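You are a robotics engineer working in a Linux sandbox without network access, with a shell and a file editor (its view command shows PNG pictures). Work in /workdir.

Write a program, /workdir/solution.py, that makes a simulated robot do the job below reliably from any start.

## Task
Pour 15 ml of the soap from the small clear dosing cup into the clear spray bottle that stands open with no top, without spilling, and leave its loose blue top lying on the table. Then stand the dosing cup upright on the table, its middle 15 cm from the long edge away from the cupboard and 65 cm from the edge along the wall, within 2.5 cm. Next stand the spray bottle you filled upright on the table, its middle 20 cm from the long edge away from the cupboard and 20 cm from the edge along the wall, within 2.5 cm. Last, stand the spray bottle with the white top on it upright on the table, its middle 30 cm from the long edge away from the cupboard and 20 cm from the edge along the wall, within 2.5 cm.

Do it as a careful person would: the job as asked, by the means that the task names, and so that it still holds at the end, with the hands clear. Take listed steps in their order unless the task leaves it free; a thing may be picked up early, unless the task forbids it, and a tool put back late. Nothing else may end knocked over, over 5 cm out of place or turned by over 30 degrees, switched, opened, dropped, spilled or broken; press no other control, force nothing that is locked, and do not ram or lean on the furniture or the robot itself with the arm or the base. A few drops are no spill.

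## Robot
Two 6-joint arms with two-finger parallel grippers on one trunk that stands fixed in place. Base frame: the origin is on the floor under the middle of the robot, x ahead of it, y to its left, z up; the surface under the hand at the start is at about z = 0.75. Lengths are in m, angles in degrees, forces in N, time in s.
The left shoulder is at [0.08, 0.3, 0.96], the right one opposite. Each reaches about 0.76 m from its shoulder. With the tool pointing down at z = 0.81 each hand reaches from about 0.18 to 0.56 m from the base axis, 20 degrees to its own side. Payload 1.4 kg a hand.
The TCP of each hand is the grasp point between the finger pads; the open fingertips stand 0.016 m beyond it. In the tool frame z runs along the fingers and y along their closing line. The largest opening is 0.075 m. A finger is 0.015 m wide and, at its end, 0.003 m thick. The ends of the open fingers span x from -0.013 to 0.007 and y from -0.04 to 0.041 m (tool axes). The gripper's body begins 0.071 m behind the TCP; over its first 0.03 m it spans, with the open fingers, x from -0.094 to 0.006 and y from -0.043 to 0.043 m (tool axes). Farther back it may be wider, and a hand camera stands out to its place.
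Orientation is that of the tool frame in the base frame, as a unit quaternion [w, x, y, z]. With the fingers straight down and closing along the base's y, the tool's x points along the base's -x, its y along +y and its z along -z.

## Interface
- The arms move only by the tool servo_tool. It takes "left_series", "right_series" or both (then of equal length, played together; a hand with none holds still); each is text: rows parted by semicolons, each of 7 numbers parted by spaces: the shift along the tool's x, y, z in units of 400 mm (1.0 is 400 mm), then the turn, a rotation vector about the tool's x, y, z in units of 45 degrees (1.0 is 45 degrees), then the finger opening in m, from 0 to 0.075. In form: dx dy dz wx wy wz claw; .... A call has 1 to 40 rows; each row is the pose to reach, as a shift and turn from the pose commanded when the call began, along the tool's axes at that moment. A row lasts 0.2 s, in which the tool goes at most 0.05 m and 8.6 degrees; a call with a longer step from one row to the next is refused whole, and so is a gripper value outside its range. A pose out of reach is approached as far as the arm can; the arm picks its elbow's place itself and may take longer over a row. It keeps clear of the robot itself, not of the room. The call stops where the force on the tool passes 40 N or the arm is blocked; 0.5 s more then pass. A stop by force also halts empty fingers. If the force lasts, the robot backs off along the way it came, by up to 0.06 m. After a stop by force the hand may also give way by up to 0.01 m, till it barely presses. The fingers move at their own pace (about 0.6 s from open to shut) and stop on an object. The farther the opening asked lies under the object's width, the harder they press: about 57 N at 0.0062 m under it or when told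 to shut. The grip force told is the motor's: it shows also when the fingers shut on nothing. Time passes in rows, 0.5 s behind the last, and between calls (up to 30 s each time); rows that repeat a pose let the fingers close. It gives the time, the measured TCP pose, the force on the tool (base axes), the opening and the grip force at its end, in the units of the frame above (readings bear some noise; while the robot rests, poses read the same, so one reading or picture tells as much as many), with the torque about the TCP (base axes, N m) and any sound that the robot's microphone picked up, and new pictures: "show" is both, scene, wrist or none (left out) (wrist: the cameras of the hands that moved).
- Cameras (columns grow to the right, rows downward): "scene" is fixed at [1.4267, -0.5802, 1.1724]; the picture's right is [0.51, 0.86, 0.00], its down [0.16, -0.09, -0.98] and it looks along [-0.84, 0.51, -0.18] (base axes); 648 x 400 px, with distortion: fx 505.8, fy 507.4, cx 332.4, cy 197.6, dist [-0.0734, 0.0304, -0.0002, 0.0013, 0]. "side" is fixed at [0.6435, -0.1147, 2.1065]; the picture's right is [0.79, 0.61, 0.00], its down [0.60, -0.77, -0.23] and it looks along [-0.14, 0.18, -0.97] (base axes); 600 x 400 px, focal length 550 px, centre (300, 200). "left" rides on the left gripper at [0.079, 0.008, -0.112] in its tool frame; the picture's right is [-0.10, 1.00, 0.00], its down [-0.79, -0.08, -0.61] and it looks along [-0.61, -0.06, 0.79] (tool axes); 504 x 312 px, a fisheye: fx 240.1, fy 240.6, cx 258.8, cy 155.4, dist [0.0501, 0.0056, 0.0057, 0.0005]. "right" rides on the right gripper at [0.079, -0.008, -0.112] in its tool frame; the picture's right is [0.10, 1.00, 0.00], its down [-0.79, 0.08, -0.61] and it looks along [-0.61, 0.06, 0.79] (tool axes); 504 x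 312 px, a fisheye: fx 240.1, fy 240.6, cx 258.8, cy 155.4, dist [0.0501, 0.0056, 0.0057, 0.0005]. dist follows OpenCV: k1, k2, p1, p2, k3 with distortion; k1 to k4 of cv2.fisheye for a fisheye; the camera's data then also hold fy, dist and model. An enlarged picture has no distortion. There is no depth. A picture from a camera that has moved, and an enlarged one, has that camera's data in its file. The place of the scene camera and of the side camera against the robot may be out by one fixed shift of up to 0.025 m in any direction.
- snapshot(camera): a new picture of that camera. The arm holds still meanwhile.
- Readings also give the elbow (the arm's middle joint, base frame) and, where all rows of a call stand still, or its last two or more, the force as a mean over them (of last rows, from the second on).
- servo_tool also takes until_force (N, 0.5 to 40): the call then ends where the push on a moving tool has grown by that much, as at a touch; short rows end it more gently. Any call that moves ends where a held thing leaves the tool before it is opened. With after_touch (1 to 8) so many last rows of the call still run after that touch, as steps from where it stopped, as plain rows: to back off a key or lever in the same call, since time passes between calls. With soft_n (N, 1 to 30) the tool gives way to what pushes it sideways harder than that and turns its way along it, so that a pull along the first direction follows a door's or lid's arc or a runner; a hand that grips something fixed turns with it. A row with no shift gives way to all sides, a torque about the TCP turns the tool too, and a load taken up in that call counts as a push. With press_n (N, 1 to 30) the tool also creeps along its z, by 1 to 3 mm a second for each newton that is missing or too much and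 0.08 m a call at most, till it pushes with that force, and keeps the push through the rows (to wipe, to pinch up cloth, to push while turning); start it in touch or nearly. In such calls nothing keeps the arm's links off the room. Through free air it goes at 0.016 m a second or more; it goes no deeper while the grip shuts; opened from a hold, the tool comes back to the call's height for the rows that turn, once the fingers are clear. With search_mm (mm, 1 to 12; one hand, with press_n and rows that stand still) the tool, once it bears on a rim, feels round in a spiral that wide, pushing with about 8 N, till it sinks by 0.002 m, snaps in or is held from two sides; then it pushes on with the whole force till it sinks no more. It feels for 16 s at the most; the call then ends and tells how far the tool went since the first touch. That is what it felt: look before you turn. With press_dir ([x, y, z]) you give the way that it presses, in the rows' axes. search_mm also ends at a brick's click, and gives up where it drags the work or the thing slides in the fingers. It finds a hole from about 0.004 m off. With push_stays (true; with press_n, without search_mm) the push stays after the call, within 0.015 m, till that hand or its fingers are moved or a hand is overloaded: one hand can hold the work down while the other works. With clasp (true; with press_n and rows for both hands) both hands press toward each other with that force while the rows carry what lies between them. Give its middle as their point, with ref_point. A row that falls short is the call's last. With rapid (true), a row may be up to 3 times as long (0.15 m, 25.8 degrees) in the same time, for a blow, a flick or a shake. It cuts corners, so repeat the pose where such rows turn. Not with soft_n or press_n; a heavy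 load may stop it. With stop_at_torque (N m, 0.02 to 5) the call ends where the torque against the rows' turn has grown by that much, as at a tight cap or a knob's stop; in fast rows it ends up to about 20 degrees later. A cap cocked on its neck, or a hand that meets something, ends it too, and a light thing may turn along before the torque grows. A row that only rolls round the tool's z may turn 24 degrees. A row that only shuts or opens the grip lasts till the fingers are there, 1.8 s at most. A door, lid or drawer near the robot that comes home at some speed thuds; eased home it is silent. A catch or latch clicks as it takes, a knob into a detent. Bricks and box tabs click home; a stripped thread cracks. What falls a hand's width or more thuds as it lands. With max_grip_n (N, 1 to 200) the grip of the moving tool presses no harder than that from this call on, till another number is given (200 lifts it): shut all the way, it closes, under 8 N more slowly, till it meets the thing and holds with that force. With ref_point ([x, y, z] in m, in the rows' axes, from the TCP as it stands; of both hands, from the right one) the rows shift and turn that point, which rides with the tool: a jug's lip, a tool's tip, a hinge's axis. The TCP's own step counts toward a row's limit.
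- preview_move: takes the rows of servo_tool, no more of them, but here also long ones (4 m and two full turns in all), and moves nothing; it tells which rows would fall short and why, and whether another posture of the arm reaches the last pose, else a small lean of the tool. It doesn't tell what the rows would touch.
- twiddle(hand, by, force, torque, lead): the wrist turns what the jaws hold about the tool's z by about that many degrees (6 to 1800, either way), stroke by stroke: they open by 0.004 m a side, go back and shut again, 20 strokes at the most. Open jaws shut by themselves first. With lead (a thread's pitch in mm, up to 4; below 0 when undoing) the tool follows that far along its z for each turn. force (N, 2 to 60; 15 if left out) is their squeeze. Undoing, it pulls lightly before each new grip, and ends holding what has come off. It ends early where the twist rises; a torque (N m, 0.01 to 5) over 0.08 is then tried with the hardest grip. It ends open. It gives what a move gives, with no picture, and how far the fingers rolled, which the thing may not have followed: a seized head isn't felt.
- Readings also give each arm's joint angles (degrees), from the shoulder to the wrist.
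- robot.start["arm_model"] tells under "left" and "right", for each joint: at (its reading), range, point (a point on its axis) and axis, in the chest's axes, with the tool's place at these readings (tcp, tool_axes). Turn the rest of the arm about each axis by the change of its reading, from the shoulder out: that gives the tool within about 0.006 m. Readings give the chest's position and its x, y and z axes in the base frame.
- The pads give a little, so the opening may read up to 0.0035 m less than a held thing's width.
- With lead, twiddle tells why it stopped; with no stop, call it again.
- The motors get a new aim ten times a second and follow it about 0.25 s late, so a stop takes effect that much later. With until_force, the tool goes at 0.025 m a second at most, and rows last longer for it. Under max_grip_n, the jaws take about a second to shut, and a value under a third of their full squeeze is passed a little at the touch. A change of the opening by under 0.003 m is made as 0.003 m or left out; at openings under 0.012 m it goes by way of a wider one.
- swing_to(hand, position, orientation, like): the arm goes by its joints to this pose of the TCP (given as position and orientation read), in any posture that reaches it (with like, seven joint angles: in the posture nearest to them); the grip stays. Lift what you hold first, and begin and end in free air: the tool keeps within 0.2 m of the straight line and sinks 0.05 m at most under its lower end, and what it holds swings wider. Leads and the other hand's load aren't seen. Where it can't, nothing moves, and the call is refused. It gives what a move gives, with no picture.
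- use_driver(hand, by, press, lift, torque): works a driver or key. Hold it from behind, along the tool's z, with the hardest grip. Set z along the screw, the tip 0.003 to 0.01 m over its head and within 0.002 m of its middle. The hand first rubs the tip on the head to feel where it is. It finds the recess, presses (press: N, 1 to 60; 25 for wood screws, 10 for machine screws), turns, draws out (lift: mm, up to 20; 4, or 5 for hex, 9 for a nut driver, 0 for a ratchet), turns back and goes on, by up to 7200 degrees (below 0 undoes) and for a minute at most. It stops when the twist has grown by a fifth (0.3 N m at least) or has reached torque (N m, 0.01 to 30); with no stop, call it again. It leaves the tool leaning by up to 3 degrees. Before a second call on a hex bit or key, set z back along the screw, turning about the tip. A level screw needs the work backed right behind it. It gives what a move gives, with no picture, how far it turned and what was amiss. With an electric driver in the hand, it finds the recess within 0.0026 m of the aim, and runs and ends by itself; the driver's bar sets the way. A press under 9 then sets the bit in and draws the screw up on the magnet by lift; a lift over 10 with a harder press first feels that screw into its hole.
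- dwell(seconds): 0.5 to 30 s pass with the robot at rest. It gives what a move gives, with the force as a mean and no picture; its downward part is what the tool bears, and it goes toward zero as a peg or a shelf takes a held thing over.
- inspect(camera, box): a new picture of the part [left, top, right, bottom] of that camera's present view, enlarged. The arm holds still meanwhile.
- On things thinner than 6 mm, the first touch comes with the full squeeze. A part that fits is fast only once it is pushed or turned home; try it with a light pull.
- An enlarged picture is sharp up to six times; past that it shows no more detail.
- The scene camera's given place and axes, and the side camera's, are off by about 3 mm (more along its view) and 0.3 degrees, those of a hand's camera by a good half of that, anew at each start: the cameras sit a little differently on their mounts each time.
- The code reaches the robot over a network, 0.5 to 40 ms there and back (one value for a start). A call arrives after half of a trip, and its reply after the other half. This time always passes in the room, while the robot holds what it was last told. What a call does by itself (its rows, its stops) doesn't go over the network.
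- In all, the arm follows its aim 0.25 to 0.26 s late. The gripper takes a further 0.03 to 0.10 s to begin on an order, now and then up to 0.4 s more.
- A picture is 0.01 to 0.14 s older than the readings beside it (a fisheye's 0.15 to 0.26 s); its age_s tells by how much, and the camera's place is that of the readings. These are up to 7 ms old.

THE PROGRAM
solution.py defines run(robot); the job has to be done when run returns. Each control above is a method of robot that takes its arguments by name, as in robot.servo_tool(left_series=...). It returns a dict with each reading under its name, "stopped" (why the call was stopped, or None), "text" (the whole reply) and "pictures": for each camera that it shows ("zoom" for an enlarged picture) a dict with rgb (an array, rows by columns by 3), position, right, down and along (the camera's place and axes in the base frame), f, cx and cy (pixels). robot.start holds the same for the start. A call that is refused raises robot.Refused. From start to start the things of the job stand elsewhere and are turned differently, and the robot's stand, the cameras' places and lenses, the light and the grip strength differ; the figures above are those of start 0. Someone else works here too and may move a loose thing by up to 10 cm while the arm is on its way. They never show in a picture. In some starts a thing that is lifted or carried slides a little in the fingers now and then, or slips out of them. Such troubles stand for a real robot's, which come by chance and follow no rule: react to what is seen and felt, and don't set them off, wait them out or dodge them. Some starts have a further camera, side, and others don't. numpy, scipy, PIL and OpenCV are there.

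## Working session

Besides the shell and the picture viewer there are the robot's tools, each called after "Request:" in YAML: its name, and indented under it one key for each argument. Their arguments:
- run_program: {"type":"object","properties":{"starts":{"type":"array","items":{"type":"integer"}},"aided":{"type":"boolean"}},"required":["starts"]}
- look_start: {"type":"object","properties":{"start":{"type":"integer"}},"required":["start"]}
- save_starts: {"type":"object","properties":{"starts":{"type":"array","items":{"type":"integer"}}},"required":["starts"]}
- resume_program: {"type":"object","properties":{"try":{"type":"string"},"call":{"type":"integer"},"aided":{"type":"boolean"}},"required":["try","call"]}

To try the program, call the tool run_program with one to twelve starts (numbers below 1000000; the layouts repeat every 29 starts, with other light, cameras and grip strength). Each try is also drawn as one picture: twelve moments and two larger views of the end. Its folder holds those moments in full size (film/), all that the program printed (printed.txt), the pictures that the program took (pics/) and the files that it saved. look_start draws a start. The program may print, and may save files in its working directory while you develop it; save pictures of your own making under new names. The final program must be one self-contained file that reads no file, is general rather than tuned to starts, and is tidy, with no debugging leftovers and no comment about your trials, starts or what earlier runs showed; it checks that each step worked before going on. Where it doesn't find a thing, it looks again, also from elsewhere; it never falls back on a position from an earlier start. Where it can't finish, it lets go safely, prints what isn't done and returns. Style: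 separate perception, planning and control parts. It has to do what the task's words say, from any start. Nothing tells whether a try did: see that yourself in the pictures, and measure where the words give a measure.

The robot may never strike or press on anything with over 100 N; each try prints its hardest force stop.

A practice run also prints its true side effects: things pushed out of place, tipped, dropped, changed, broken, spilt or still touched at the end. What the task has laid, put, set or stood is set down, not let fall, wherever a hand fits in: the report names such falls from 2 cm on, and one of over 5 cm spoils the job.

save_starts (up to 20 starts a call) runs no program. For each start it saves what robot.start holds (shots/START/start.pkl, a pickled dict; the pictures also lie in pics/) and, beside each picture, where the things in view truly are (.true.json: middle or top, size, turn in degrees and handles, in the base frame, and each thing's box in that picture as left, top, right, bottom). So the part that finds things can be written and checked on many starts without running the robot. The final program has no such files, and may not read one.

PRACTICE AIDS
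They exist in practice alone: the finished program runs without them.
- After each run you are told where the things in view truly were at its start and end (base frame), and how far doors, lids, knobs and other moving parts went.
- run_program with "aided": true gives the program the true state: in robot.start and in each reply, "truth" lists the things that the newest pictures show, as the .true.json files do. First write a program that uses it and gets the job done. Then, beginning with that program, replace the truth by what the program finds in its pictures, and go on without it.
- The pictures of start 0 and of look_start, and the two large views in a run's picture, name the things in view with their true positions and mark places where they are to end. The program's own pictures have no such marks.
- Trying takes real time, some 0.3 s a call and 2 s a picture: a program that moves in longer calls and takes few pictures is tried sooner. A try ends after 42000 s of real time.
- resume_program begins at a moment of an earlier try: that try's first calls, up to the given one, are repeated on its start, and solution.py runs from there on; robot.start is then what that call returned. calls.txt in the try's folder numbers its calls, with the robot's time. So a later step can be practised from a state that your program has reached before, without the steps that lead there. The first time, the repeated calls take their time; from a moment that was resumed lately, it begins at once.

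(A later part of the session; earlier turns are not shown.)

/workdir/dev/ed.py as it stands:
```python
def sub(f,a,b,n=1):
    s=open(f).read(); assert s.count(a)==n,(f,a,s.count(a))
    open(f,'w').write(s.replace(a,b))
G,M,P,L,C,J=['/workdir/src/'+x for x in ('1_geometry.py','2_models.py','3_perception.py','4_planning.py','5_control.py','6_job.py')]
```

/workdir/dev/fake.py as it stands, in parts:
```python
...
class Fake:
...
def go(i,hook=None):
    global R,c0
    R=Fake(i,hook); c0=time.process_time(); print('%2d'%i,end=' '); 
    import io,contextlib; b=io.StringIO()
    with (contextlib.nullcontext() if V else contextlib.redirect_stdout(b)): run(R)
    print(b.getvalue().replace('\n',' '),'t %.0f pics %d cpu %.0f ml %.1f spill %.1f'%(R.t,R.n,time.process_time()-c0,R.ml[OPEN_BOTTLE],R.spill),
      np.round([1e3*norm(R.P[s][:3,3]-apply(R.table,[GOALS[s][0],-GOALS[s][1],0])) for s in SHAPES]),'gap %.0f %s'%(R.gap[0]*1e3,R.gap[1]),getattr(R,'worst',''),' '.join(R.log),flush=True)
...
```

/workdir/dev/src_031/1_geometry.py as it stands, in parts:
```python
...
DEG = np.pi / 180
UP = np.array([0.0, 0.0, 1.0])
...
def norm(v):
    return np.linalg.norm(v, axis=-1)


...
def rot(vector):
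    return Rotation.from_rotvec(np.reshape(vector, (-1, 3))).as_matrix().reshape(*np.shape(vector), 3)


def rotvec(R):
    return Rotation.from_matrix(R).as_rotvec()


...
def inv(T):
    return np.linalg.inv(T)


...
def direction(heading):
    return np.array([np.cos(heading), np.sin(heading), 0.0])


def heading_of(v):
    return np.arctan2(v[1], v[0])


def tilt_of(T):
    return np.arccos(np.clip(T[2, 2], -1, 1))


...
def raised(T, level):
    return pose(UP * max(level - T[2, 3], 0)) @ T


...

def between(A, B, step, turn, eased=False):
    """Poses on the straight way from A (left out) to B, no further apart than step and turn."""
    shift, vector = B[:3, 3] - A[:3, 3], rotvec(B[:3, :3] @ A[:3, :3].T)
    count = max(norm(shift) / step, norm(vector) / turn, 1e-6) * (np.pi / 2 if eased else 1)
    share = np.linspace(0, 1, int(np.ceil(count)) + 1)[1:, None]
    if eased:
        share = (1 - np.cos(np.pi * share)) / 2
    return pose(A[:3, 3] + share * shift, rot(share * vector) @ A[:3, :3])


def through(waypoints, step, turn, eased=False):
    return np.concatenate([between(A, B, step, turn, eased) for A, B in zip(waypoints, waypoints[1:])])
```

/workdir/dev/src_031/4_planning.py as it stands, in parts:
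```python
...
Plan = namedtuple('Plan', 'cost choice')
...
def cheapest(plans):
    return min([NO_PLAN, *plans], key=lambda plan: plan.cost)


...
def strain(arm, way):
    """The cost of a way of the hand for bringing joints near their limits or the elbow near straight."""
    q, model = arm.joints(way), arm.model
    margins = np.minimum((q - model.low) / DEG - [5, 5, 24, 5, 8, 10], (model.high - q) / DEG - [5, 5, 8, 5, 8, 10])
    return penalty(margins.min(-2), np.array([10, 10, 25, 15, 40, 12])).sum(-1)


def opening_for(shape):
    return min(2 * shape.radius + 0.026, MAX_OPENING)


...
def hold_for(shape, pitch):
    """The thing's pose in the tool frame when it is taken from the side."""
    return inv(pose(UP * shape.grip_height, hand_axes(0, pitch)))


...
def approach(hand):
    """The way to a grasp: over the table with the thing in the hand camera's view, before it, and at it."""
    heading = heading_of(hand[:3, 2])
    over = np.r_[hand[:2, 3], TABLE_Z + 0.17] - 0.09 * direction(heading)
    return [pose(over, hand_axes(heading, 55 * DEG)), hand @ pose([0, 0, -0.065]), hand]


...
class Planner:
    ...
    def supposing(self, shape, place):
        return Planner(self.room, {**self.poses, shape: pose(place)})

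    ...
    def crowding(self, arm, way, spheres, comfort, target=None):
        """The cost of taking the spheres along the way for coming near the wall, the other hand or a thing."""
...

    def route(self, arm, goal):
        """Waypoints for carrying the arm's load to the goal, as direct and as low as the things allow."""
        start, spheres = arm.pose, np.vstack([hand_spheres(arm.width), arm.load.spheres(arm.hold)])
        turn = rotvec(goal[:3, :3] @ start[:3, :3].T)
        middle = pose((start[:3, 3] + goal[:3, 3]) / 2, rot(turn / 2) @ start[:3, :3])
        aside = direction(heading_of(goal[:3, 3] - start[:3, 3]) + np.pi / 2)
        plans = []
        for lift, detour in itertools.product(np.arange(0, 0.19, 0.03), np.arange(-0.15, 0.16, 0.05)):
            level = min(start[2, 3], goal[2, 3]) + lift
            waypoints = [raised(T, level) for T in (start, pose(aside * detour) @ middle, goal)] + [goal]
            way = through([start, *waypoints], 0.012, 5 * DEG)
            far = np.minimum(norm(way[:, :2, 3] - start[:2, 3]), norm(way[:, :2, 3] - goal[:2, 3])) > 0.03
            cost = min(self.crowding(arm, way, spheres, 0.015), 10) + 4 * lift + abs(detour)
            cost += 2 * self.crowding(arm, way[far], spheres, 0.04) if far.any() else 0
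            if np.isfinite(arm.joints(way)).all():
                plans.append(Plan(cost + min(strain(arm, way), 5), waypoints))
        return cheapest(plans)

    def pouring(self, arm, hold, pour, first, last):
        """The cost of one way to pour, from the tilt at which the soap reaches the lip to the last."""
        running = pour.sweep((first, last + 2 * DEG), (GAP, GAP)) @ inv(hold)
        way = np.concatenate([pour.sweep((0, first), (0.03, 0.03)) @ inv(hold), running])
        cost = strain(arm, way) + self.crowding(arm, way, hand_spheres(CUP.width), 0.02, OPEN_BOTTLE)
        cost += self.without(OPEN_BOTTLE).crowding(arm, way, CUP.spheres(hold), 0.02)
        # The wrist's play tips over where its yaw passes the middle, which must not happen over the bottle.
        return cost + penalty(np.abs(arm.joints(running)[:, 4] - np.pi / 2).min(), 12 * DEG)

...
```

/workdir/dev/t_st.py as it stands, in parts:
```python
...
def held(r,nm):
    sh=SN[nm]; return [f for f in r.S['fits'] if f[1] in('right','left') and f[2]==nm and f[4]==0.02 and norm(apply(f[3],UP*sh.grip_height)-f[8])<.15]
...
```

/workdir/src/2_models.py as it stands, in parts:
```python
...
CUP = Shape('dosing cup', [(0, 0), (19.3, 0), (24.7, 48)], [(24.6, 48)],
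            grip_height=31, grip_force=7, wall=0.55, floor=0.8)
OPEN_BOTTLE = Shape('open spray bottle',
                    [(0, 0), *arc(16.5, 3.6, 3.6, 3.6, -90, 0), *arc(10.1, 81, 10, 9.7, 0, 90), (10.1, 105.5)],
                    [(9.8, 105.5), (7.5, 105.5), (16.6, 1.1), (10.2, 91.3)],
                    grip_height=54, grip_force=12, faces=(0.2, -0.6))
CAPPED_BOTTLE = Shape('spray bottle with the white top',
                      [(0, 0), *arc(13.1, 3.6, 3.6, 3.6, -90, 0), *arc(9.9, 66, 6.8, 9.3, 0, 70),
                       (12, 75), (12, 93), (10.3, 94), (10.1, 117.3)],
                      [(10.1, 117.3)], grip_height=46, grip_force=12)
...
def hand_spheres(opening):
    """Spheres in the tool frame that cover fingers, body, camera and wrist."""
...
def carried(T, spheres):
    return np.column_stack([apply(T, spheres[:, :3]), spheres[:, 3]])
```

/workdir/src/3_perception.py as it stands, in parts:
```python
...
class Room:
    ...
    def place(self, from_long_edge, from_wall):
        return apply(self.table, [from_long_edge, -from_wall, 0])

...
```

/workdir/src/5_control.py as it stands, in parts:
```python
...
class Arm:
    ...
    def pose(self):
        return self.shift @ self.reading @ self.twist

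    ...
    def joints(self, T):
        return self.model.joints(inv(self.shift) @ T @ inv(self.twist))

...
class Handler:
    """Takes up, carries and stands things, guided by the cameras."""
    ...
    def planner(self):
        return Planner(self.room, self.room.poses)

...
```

```bash
cd /workdir/dev; python3 - <<'EOF'
from ed import *
s=open(L).read(); a=s.index('    def route(self'); b=s.index('    def pouring(self')
s=s[:a]+'''    def carrying(self, arm, waypoints):
        """The cost of one way to carry the arm's load; away from its ends it should keep well clear."""
        way = through([arm.pose, *waypoints], 0.012, 5 * DEG)
        if not np.isfinite(arm.joints(way)).all():
            return np.inf
        spheres = np.vstack([hand_spheres(arm.width), arm.load.spheres(arm.hold)])
        cost = min(self.crowding(arm, way, spheres, 0.015), 10) + min(strain(arm, way), 5)
        far = cdist(way[:, :2, 3], way[[0, -1], :2, 3]).min(1) > 0.03
        return cost + (2 * self.crowding(arm, way[far], spheres, 0.04) if far.any() else 0)

    def route(self, arm, goal):
        """Waypoints for carrying the arm's load to the goal: low round the things rather than over them."""
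        start, plans = arm.pose, []
        aside = direction(heading_of(goal[:3, 3] - start[:3, 3]) + np.pi / 2)
        low, high = sorted([start[2, 3], goal[2, 3]])
        shares, detours = np.array([0.1, 0.3, 0.5, 0.7, 0.9]), np.arange(-0.15, 0.16, 0.03)
        for lift, via, detour in itertools.product(np.arange(0, 0.19, 0.03), blend(start, goal, shares), detours):
            cost = 1.2 * (low + lift > high) + 4 * lift + abs(detour)
            if cost < cheapest(plans).cost:
                waypoints = [raised(T, low + lift) for T in (start, pose(aside * detour) @ via, goal)] + [goal]
                plans.append(Plan(cost + self.carrying(arm, waypoints), waypoints))
        return cheapest(plans)

'''+s[b:]
open(L,'w').write(s)
s=open(G).read(); a=s.index('def between('); b=s.index('def through(')
s=s[:a]+'''def blend(A, B, shares):
    """The poses at these shares of the straight way from A to B."""
    shift, turn = B[:3, 3] - A[:3, 3], rotvec(B[:3, :3] @ A[:3, :3].T)
    return pose(A[:3, 3] + np.outer(shares, shift), rot(np.outer(shares, turn)) @ A[:3, :3])


def between(A, B, step, turn, eased=False):
    """Poses on the straight way from A (left out) to B, no further apart than step and turn."""
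    change = inv(A) @ B
    count = max(norm(change[:3, 3]) / step, norm(rotvec(change[:3, :3])) / turn, 1e-6) * (np.pi / 2 if eased else 1)
    shares = np.linspace(0, 1, int(np.ceil(count)) + 1)[1:]
    return blend(A, B, (1 - np.cos(np.pi * shares)) / 2 if eased else shares)


'''+s[b:]
open(G,'w').write(s)
EOF
cat > t_lift.py <<'EOF'
import fake; from fake import *
def hook(s):
    for a,(sh,_) in s.held.items():
        if sh is CUP and tilt_of(s.P[sh])>.1: continue
        k=sh.name[:4]+a[0]; z,g=s.top.get(k,(0,99)); H=np.vstack([carried(s.read[a],hand_spheres(s.w[a])),sh.spheres(s.P[sh])])
        O=np.vstack([o.spheres(P) for o,P in s.P.items() if o is not sh])
        s.top[k]=max(z,round((s.P[sh][2,3]-.75)*1e3)),min(g,round(1e3*(cdist(H[:,:3],O[:,:3])-O[:,3]-H[:,3:]).min()))
for i in [int(a) for a in sys.argv[1:] if a!='-v'] or range(29):
    Fake.top={}; go(i,hook); print('      ',*['%s z%d g%d'%(k,*v) for k,v in Fake.top.items()])
EOF
python3 t_lift.py | paste - - | sed 's/ pics [0-9]*//; s/ml.*gap/ gap/; s/dosi z0//; s/open z0//g; s/spra z0//g; s/ the spray bottle with the white top/ slim/; s/  */ /g' | cut -c1-170
```

```text
 0 Done. t 123 cpu 2 gap 6 open t93 (0.89, 'carry slim') 	 dosir z138 g25 openl z25 g30 spral z25 g14
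 1 Done. t 132 cpu 4 gap 6 open t102 (0.79, 'carry slim') 	 dosil z138 g22 openl z25 g87 spral z25 g14
 2 Done. t 127 cpu 2 gap 6 table t66 (0.46, 'pour') 	 dosir z139 g15 openl z26 g45 spral z25 g14
 3 Done. t 127 cpu 2 gap 5 open t93 (0.79, 'carry slim') 	 dosir z138 g25 openr z25 g37 spral z25 g16
 4 Done. t 127 cpu 2 gap 6 open t95 (0.43, 'move slim') 	 dosir z138 g25 openl z25 g65 spral z25 g14
 5 Done. t 143 cpu 4 gap 6 open t107 (0.95, 'carry the dosing cup') 	 dosil z138 g20 openr z25 g23 spral z25 g14
 6 Done. t 126 cpu 2 gap 6 table t68 (0.89, 'carry slim') 	 dosir z138 g25 openl z25 g42 spral z25 g14
 7 Done. t 123 cpu 2 gap 6 open t93 (0.79, 'carry slim') 	 dosir z138 g25 openl z25 g72 spral z25 g14
 8 Done. t 127 cpu 2 gap 6 spra t121 (0.89, 'carry slim') 	 dosir z138 g25 openl z26 g75 spral z25 g16
 9 Done. t 128 cpu 2 gap 6 open t81 (0.8, 'carry slim') 	 dosir z138 g25 openl z26 g55 spral z25 g14
10 Done. t 125 cpu 2 gap 6 open t78 (0.79, 'carry slim') 	 dosir z138 g16 openl z25 g43 spral z25 g14
11 Done. t 132 cpu 3 gap 6 open t101 (0.89, 'carry slim') 	 dosil z138 g24 openl z25 g48 spral z25 g14
12 Done. t 124 cpu 3 gap 6 open t94 (0.79, 'carry slim') 	 dosir z138 g25 openl z25 g42 spral z25 g14
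13 Done. t 133 cpu 2 gap 6 spra t125 (0.88, 'carry slim') 	 dosir z138 g25 openl z25 g42 spral z25 g14
14 Done. t 126 cpu 2 gap 6 open t79 (0.79, 'carry slim') 	 dosir z139 g25 openl z25 g40 spral z25 g14
15 Done. t 127 cpu 3 gap 6 open t80 (0.8, 'carry slim') 	 dosir z138 g25 openl z26 g63 spral z25 g15
16 Done. t 128 cpu 2 gap 6 spra t122 (0.88, 'carry slim') 	 dosir z138 g25 openl z25 g64 spral z25 g16
17 Done. t 130 cpu 3 gap 6 table t69 (0.79, 'carry slim') 	 dosir z138 g25 openl z25 g46 spral z25 g14
18 Done. t 126 cpu 2 gap 6 table t69 (0.8, 'carry slim') 	 dosir z139 g25 openl z25 g22 spral z25 g14
19 Done. t 126 cpu 3 gap 6 spra t120 (0.88, 'carry slim') 	 dosir z138 g25 openl z25 g64 spral z25 g16
20 Done. t 133 cpu 2 gap 6 open t98 (0.9, 'carry slim') 	 dosir z138 g25 openl z26 g87 spral z25 g14
21 Done. t 140 cpu 5 gap 6 open t105 (0.96, 'carry the dosing cup') 	 dosil z138 g20 openr z25 g29 spral z25 g14
22 Done. t 155 cpu 4 gap 6 spra t149 (0.88, 'carry slim') 	 openr z25 g74 dosir z138 g25 openl z25 g41 spral z25 g16
23 Done. t 127 cpu 2 gap 6 open t80 (0.88, 'carry slim') 	 dosir z138 g25 openl z25 g44 spral z25 g14
24 Done. t 128 cpu 3 gap 6 open t81 (0.91, 'carry slim') 	 dosir z138 g24 openl z25 g87 spral z25 g16
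25 Done. t 134 cpu 4 gap 6 open t89 (0.8, 'carry slim') 	 dosil z138 g23 openl z25 g63 spral z25 g14
26 Done. t 130 cpu 2 gap 5 table t67 (0.89, 'carry slim') 	 dosir z138 g25 openl z25 g43 spral z25 g14
27 Done. t 126 cpu 3 gap 6 open t80 (0.8, 'carry slim') 	 dosir z138 g25 openl z25 g41 spral z25 g15
28 Done. t 123 cpu 3 gap 5 open t90 (0.79, 'carry slim') 	 dosir z138 g25 openr z25 g27 spral z25 g16
```

```bash
cd /workdir/dev; cat > t.py <<'EOF'
import fake; from fake import *
for i in (0,28,20):
    R=Fake(i); h=Handler(R); room=h.room; room.table=R.table; room.poses={OPEN_BOTTLE:pose(room.place(.2,.2))}; place=room.place(.3,.2); arm=h.arms[1]; sh=CAPPED_BOTTLE
    there=h.planner.supposing(sh,place); O=OPEN_BOTTLE.spheres(room.poses[OPEN_BOTTLE]); print('layout',i,place, np.round(arm.model.low/DEG),np.round(arm.model.high/DEG))
    for pitch in (35,50):
        out=[]
        for hd in (-56,-48,-40,32,40,48,56,64):
            hand=pose(place,rot(UP*hd*DEG))@inv(hold_for(sh,pitch*DEG)); way=through(approach(hand),.02,np.pi); S=hand_spheres(opening_for(sh)); H=carried(hand,S)
            out.append('%d: s%.2f c%.2f g%.0f J5 %.0f'%(hd,strain(arm,way),there.crowding(arm,way,S,.025,sh),1e3*(cdist(H[:,:3],O[:,:3])-O[:,3]-H[:,3:]).min(),arm.joints(hand)[4]/DEG))
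        print(' ',pitch,' | '.join(out))
EOF
python3 t.py
```

```text
layout 0 [0.58 0.3  0.75] [-148.  -88.    2.  -88.    2. -118.] [173. 118. 175.  88. 178. 118.]
  35 -56: s0.09 cinf g-1 J5 41 | -48: s0.04 cinf g-7 J5 46 | -40: s0.00 cinf g-9 J5 52 | 32: s0.00 cinf g-5 J5 122 | 40: s0.00 cinf g-9 J5 128 | 48: s0.04 cinf g-7 J5 134 | 56: s0.09 cinf g-1 J5 139 | 64: s0.13 c0.58 g8 J5 143
  50 -56: s0.00 c1.68 g5 J5 55 | -48: s0.00 c1.22 g4 J5 58 | -40: s0.00 c0.84 g6 J5 63 | 32: s0.00 c0.58 g12 J5 113 | 40: s0.00 c0.82 g6 J5 117 | 48: s0.00 c0.87 g4 J5 122 | 56: s0.00 c0.76 g5 J5 125 | 64: s0.00 c0.46 g10 J5 128
layout 28 [0.53 0.25 0.75] [-148.  -88.    2.  -88.    2. -118.] [173. 118. 175.  88. 178. 118.]
  35 -56: s0.06 cinf g-1 J5 44 | -48: s0.01 cinf g-7 J5 49 | -40: s0.00 cinf g-9 J5 56 | 32: s0.00 cinf g-5 J5 128 | 40: s0.04 cinf g-9 J5 134 | 48: s0.09 cinf g-7 J5 139 | 56: s0.13 cinf g-1 J5 142 | 64: s0.15 c0.58 g8 J5 144
  50 -56: s0.00 c1.68 g5 J5 57 | -48: s0.00 c1.22 g4 J5 61 | -40: s0.00 c0.84 g6 J5 66 | 32: s0.00 c0.58 g12 J5 117 | 40: s0.00 c0.82 g6 J5 121 | 48: s0.00 c0.87 g4 J5 125 | 56: s0.00 c0.76 g5 J5 127 | 64: s0.01 c0.46 g10 J5 129
layout 20 [0.68 0.25 0.75] [-148.  -88.    2.  -88.    2. -118.] [173. 118. 175.  88. 178. 118.]
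  35 -56: sinf cinf g-1 J5 45 | -48: s0.09 cinf g-7 J5 50 | -40: s0.00 cinf g-9 J5 57 | 32: s0.00 cinf g-5 J5 124 | 40: s0.19 cinf g-9 J5 131 | 48: sinf cinf g-7 J5 136 | 56: sinf cinf g-1 J5 nan | 64: sinf c0.58 g8 J5 nan
  50 -56: sinf c1.68 g5 J5 nan | -48: sinf c1.22 g4 J5 nan | -40: s0.36 c0.84 g6 J5 66 | 32: s0.46 c0.58 g12 J5 115 | 40: sinf c0.82 g6 J5 nan | 48: sinf c0.87 g4 J5 nan | 56: sinf c0.76 g5 J5 nan | 64: sinf c0.46 g10 J5 nan
```

```bash
cd /workdir && wc -l src/*.py && cat dev/build.sh
```

```text
  120 src/1_geometry.py
  178 src/2_models.py
  497 src/3_perception.py
  244 src/4_planning.py
  410 src/5_control.py
   95 src/6_job.py
 1544 total
#!/bin/bash
# build.sh [final|noside]
cd /workdir; cat src/*.py > solution.py
[ "$1" = final ] && exit
echo "_NO_SIDE = $([ "$1" = noside ] && echo True || echo False)" >> solution.py; cat dev/trace.py >> solution.py
python3 -c "import solution" && rm -rf __pycache__
```

```bash
cd /workdir && cat src/4_planning.py
```

```text
# ---------------------------------------------------------------------------------------------------
# Planning
# ---------------------------------------------------------------------------------------------------

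LIP = np.array([CUP.radius, 0.0, CUP.height])  # in the frame of a cup that pours along its x
CURL = 0.006  # soap curls back under the lip by so much
GAP = 0.014  # between the cup's wall and the bottle's rim
EASY = 0.5  # a plan that costs more is worth moving a thing for

Plan = namedtuple('Plan', 'cost choice')
NO_PLAN = Plan(np.inf, None)


def cheapest(plans):
    return min([NO_PLAN, *plans], key=lambda plan: plan.cost)


def chosen(plan, purpose):
    if plan.cost == np.inf:
        raise Trouble(f'there is no clear way to {purpose}')
    return plan.choice


def penalty(margin, comfort):
    """Nothing for a comfortable margin, 1 for none, and infinite beyond."""
    return np.where(margin >= 0, np.maximum(1 - margin / comfort, 0) ** 2, np.inf)


def strain(arm, way):
    """The cost of a way of the hand for bringing joints near their limits or the elbow near straight."""
    q, model = arm.joints(way), arm.model
    margins = np.minimum((q - model.low) / DEG - [5, 5, 24, 5, 8, 10], (model.high - q) / DEG - [5, 5, 8, 5, 8, 10])
    return penalty(margins.min(-2), np.array([10, 10, 25, 15, 40, 12])).sum(-1)


def opening_for(shape):
    return min(2 * shape.radius + 0.026, MAX_OPENING)


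def hand_axes(heading, pitch):
    """The tool's axes with level jaws, pointing along the heading and down by the pitch."""
    return rot(UP * heading) @ rot([0, np.pi / 2 + pitch, 0])


def hold_for(shape, pitch):
    """The thing's pose in the tool frame when it is taken from the side."""
    return inv(pose(UP * shape.grip_height, hand_axes(0, pitch)))


def clearance(shape, hold):
    """How far the open hand stays above the table when the thing that it holds stands there."""
    spheres = carried(inv(hold), hand_spheres(opening_for(shape)))
    return np.min(spheres[:, 2] - spheres[:, 3])


def for_standing(shape, hold):
    """The hold to reckon with in standing a thing.

    If it has slid so far that the hand would meet the table first, it may lean a little and stay just above.
    """
    holds = {lean: turn_about(hold[:3, 3], [0, lean * DEG, 0]) @ hold for lean in range(-4, 5)}
    lacks = {lean: max(0.003 - clearance(shape, T), 0) for lean, T in holds.items()}
    lean = min(holds, key=lambda lean: lacks[lean] + 0.001 * abs(lean))
    return holds[lean] @ pose(-UP * lacks[lean])


def approach(hand):
    """The way to a grasp: over the table with the thing in the hand camera's view, before it, and at it."""
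    heading = heading_of(hand[:3, 2])
    over = np.r_[hand[:2, 3], TABLE_Z + 0.17] - 0.09 * direction(heading)
    return [pose(over, hand_axes(heading, 55 * DEG)), hand @ pose([0, 0, -0.065]), hand]


def lookout(model, turn=4 * DEG, distance=0.26):
    """A pose close to the arm's base and above the things, from which the hand's camera overlooks them."""
    place = np.r_[model.points[0, :2], TABLE_Z + 0.21] + distance * direction(model.inward * turn)
    return pose(place, hand_axes(model.inward * 30 * DEG, 40 * DEG))


def retreat(arm):
    """Waypoints to the arm's lookout: backward from between the things as far as needed, and up."""
    home = lookout(arm.model)
    for distance in (0.05, 0.1) if arm.pose[2, 3] < TABLE_Z + 0.12 else ():
        back = arm.pose @ pose([0, 0, -distance])
        waypoints = [back, raised(back, TABLE_Z + 0.19), home]
        if np.isfinite(arm.joints(through(waypoints, 0.02, 5 * DEG))).all():
            return waypoints
    return [raised(arm.pose, TABLE_Z + 0.16), home]


class Pour(namedtuple('Pour', 'bottle heading spin')):
    """A way to pour: toward the heading, with the hand turned by spin about the cup's axis."""

    def cup(self, tilt, gap):
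        """The cup's pose at a tilt, with its wall the gap above the bottle's rim."""
        slope = np.pi / 2 - tilt - np.arctan2(CUP.radius - CUP.radius_at(0), CUP.height)
        overhang = OPEN_BOTTLE.radius_at(OPEN_BOTTLE.height) + CURL
        height = OPEN_BOTTLE.height + gap + np.clip(overhang * np.tan(slope), 0, CUP.height)
        lip = apply(self.bottle, UP * height) + CURL * direction(self.heading)
        return pose(lip, rot(UP * self.heading) @ rot([0, tilt, 0])) @ pose(-LIP, rot(UP * self.spin))

    def sweep(self, tilts, gaps):
        """The cup's poses from one tilt and gap to another."""
        count = int(np.ptp(tilts) / (6 * DEG)) + 2
        return np.array([self.cup(*stage) for stage in zip(np.linspace(*tilts, count), np.linspace(*gaps, count))])

    @property
    def lip(self):
        return rot(UP * -self.spin) @ LIP


def brimming_tilt(amount):
    """The tilt at which this amount of soap stands level with the cup's lip."""
    step = 0.0004
    x, z = np.meshgrid(np.arange(-CUP.radius, CUP.radius, step), np.arange(CUP.floor + step / 2, CUP.height, step))
    cells = 2e6 * step ** 2 * np.sqrt(np.maximum(CUP.bore_at(z) ** 2 - x ** 2, 0)).ravel()
    tilts = np.arctan2(CUP.height - z, CUP.bore_at(CUP.height) - x).ravel()
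    order = np.argsort(-tilts)
    return np.interp(max(amount, 0.1), cells[order].cumsum(), tilts[order])


def draining_tilt(amount):
    """The tilt that leaves this amount in the cup: thick soap heaps up behind the lip before it runs off."""
    return brimming_tilt(amount) + np.interp(amount, [3, 7, 14], [9, 7, 5.3]) * DEG


class Planner:
    """Weighs the arms' moves among things that stand at the given poses."""

    def __init__(self, room, poses):
        self.room, self.poses = room, poses
        self.things = {shape: shape.spheres(T) for shape, T in poses.items()}

    def supposing(self, shape, place):
        return Planner(self.room, {**self.poses, shape: pose(place)})

    def without(self, shape):
        return Planner(self.room, {other: T for other, T in self.poses.items() if other is not shape})

    def crowding(self, arm, way, spheres, comfort, target=None):
        """The cost of taking the spheres along the way for coming near the wall, the other hand or a thing."""
        centres, radii = apply(way, spheres[:, :3]).reshape(-1, 3), np.tile(spheres[:, 3], len(way))
        cost = penalty(np.min(-apply(inv(self.room.table), centres)[:, 1] - radii), 0.05)
        obstacles = {**self.things, **{other: other.parked for other in self.room.arms if other is not arm}}
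        for obstacle, others in obstacles.items():
            gap = np.min(cdist(centres, others[:, :3]) - others[:, 3] - radii[:, None])
            cost += penalty(gap - 0.002, 0.005 if obstacle is target else comfort)
        clutter = self.room.clutter
        near = ((clutter > centres.min(0) - 0.05) & (clutter < centres.max(0) + 0.05)).all(1)
        return cost + min(penalty(np.min(cdist(centres, clutter[near]) - radii[:, None], initial=1), 0.02), 3)

    def stand(self, arm, shape, place, hold):
        """The hand's pose at a thing that stands at the place, such that it gets there and away."""
        hands = pose(place, rot(UP * np.arange(0, 360, 8)[:, None] * DEG)) @ inv(hold)
        there, spheres, plans = self.supposing(shape, place), hand_spheres(opening_for(shape)), []
        for hand in hands[strain(arm, hands[:, None]) < np.inf]:
            way = through(approach(hand), 0.02, np.pi)
            slant = 1 - np.cos(heading_of(hand[:3, 2]) - heading_of(place - arm.model.points[0]))
            plans.append(Plan(strain(arm, way) + there.crowding(arm, way, spheres, 0.025, shape) + 0.2 * slant, hand))
        return cheapest(plans)

    def put(self, arm, shape, place, hold):
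        cost, hand = self.stand(arm, shape, place, hold)
        return Plan(cost + self.without(shape).crowding(arm, pose([place]), shape.spheres(np.eye(4)), 0.02), hand)

    def carrying(self, arm, waypoints):
        """The cost of one way to carry the arm's load; away from its ends it should keep well clear."""
        way = through([arm.pose, *waypoints], 0.012, 5 * DEG)
        if not np.isfinite(arm.joints(way)).all():
            return np.inf
        spheres = np.vstack([hand_spheres(arm.width), arm.load.spheres(arm.hold)])
        cost = min(self.crowding(arm, way, spheres, 0.015), 10) + min(strain(arm, way), 5)
        far = cdist(way[:, :2, 3], way[[0, -1], :2, 3]).min(1) > 0.03
        return cost + (2 * self.crowding(arm, way[far], spheres, 0.04) if far.any() else 0)

    def route(self, arm, goal):
        """Waypoints for carrying the arm's load to the goal: low round the things rather than over them."""
        start, plans = arm.pose, []
        aside = direction(heading_of(goal[:3, 3] - start[:3, 3]) + np.pi / 2)
        low, high = sorted([start[2, 3], goal[2, 3]])
        shares, detours = np.array([0.1, 0.3, 0.5, 0.7, 0.9]), np.arange(-0.15, 0.16, 0.03)
        for lift, via, detour in itertools.product(np.arange(0, 0.19, 0.03), blend(start, goal, shares), detours):
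            cost = 1.2 * (low + lift > high) + 4 * lift + abs(detour)
            if cost < cheapest(plans).cost:
                waypoints = [raised(T, low + lift) for T in (start, pose(aside * detour) @ via, goal)] + [goal]
                plans.append(Plan(cost + self.carrying(arm, waypoints), waypoints))
        return cheapest(plans)

    def pouring(self, arm, hold, pour, first, last):
        """The cost of one way to pour, from the tilt at which the soap reaches the lip to the last."""
        running = pour.sweep((first, last + 2 * DEG), (GAP, GAP)) @ inv(hold)
        way = np.concatenate([pour.sweep((0, first), (0.03, 0.03)) @ inv(hold), running])
        cost = strain(arm, way) + self.crowding(arm, way, hand_spheres(CUP.width), 0.02, OPEN_BOTTLE)
        cost += self.without(OPEN_BOTTLE).crowding(arm, way, CUP.spheres(hold), 0.02)
        # The wrist's play tips over where its yaw passes the middle, which must not happen over the bottle.
        return cost + penalty(np.abs(arm.joints(running)[:, 4] - np.pi / 2).min(), 12 * DEG)

    def pour(self, arm, hold, first, last):
        bottle, plans = self.poses[OPEN_BOTTLE], []
        outward, inward = heading_of(bottle[:3, 3] - arm.model.points[0]), arm.model.inward
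        for across, spin in itertools.product(range(55, 116, 10), (25, 35, 45)):
            pour = Pour(bottle, outward + inward * across * DEG, -inward * spin * DEG)
            cost = self.pouring(arm, hold, pour, first, last)
            plans.append(Plan(cost + ((across - 85) / 100) ** 2 + ((spin - 37) / 60) ** 2, pour))
        return cheapest(plans)

    def grasp(self, shape, use):
        """The arm and the hand's pose for taking a thing; use tells what a hold will then cost the arm."""
        plans = []
        for arm, pitch in itertools.product(self.room.arms, range(25, 51, 5)):
            hold = hold_for(shape, pitch * DEG)
            cost, hand = self.stand(arm, shape, self.poses[shape][:3, 3], hold)
            cost += penalty(clearance(shape, hold), 0.015) + ((pitch - 39) / 30) ** 2
            if cost < np.inf:
                plans.append(Plan(cost + use(arm, hold), (arm, hand)))
        return cheapest(plans)

    def carry(self, shape, place):
        return self.grasp(shape, lambda arm, hold: self.put(arm, shape, place, hold).cost)

    def dosing(self, first, last):
        """The grasp of the cup for pouring and for standing it at its goal afterwards."""
        rest, goal = self.without(CUP), self.room.place(*GOALS[CUP])
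        return self.grasp(CUP, lambda arm, hold: rest.pour(arm, hold, first, last).cost
                          + min(rest.put(arm, CUP, goal, hold).cost, 2))

    def spots(self, near):
        """Places in the middle of the table where a thing may stand for a while, the nearest first."""
        grid = itertools.product(np.arange(0.08, 0.33, 0.06), np.arange(0.33, 0.72, 0.06))
        return sorted((self.room.place(*where) for where in grid), key=lambda spot: norm(spot - near))

    def rearrangement(self, shapes, step):
        """Which thing to stand where, so that the step (a function of a planner) becomes easy."""
        plans = []
        for shape in shapes:
            for spot in self.spots(self.poses[shape][:3, 3]):
                cost = step(self.supposing(shape, spot)).cost
                if cost < cheapest(plans).cost:
                    plans.append(Plan(cost + self.carry(shape, spot).cost / 3, (shape, spot)))
                if cheapest(plans).cost < EASY / 2:
                    return cheapest(plans)
        return cheapest(plans)
```

```bash
cd /workdir && cat src/6_job.py
```

```text
# ---------------------------------------------------------------------------------------------------
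# The job
# ---------------------------------------------------------------------------------------------------

class Job:
    """The task's steps. Each looks at how things stand first, so that it can be taken up again."""

    def __init__(self, robot):
        self.handler, self.troubles = Handler(robot), (Trouble, robot.Refused, ValueError, cv2.error)
        self.room, self.surveyed, self.placed = self.handler.room, False, []
        self.fill, self.steepest = 0.0, 0.0  # what the cup held at first, and how far it has been tilted

    def look(self):
        unseen = self.room.poses.keys() - self.room.update().keys()
        if unseen:
            raise Trouble(f'the {unseen.pop().name} is not where it was')

    def prepare(self, step, purpose):
        """Plan a step, after standing a thing elsewhere if the step would be awkward as things are."""
        plan = step(self.handler.planner)
        if plan.cost > EASY:
            loose = [shape for shape in (OPEN_BOTTLE, CUP, CAPPED_BOTTLE) if shape not in self.placed]
            cost, choice = self.handler.planner.rearrangement(loose, step)
            if cost + EASY / 2 < plan.cost:
                self.carry(*choice, *self.handler.planner.carry(*choice).choice)
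                plan = step(self.handler.planner)
        return chosen(plan, purpose)

    def carry(self, shape, place, arm, hand):
        self.handler.take(shape, arm, hand)
        self.handler.put(arm, place)
        self.look()

    def dose(self):
        """Pour till the bottle's level or the cup's shows the dose; the cup is stood at its goal to read them."""
        for _ in range(3):
            seen = self.room.amount_in(CUP)
            self.fill = max(self.fill, seen)
            left = min(self.fill, seen + FILM)
            lack = DOSE - (self.fill - left)
            if lack < 4 and min(lack, DOSE - self.room.amount_in(OPEN_BOTTLE)) < 1.5:
                return
            if seen < 1:
                raise Trouble('no soap is seen in the cup')
            first = brimming_tilt(left)
            last = draining_tilt(self.fill - DOSE) + np.clip(self.steepest - draining_tilt(left), 0, 6 * DEG)
            arm, hand = self.prepare(lambda planner: planner.dosing(first, last), 'pour')
            self.handler.take(CUP, arm, hand)
            self.steepest = Doser(self.handler, arm).pour(first, last)
            self.handler.put(arm, self.room.place(*GOALS[CUP]))
            self.look()
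        raise Trouble('the bottle holds too little')

    def stand(self, shape):
        goal = self.room.place(*GOALS[shape])
        for tolerance in (0.014, 0.014, 0.018):
            if norm(self.room.poses[shape][:3, 3] - goal) < tolerance:
                self.placed.append(shape)
                return
            self.carry(shape, goal, *self.prepare(lambda planner: planner.carry(shape, goal), f'move the {shape.name}'))
        raise Trouble(f'the {shape.name} keeps missing its place')

    def attempt(self, step, *args):
        """Take a step, starting over with a new survey after trouble. Tells whether it got done."""
        for _ in range(6):
            try:
                if not self.surveyed:
                    self.handler.survey()
                    self.surveyed = True
                step(*args)
                return True
            except self.troubles as trouble:
                print(f'Starting over: {trouble}.')
                self.surveyed = False
        return False

    def give_up(self):
        for arm in self.handler.arms:
            try:
                self.handler.let_go(arm)
            except self.troubles as trouble:
                print(f'The {arm.side} hand is not clear: {trouble}.')


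def run(robot):
    job = Job(robot)
    steps = [(f'pouring {DOSE:.0f} ml into the open spray bottle', job.dose)]
    steps += [(f'standing the {shape.name} at its place', job.stand, shape) for shape in SHAPES]
    steps += steps[1:]  # things may have been moved meanwhile
    for number, (_, *step) in enumerate(steps):
        if not job.attempt(*step):
            job.give_up()
            print('Not done:', '; '.join(what for what, *_ in steps[number:max(number + 1, 4)]))
            return
    print('Done.')
```

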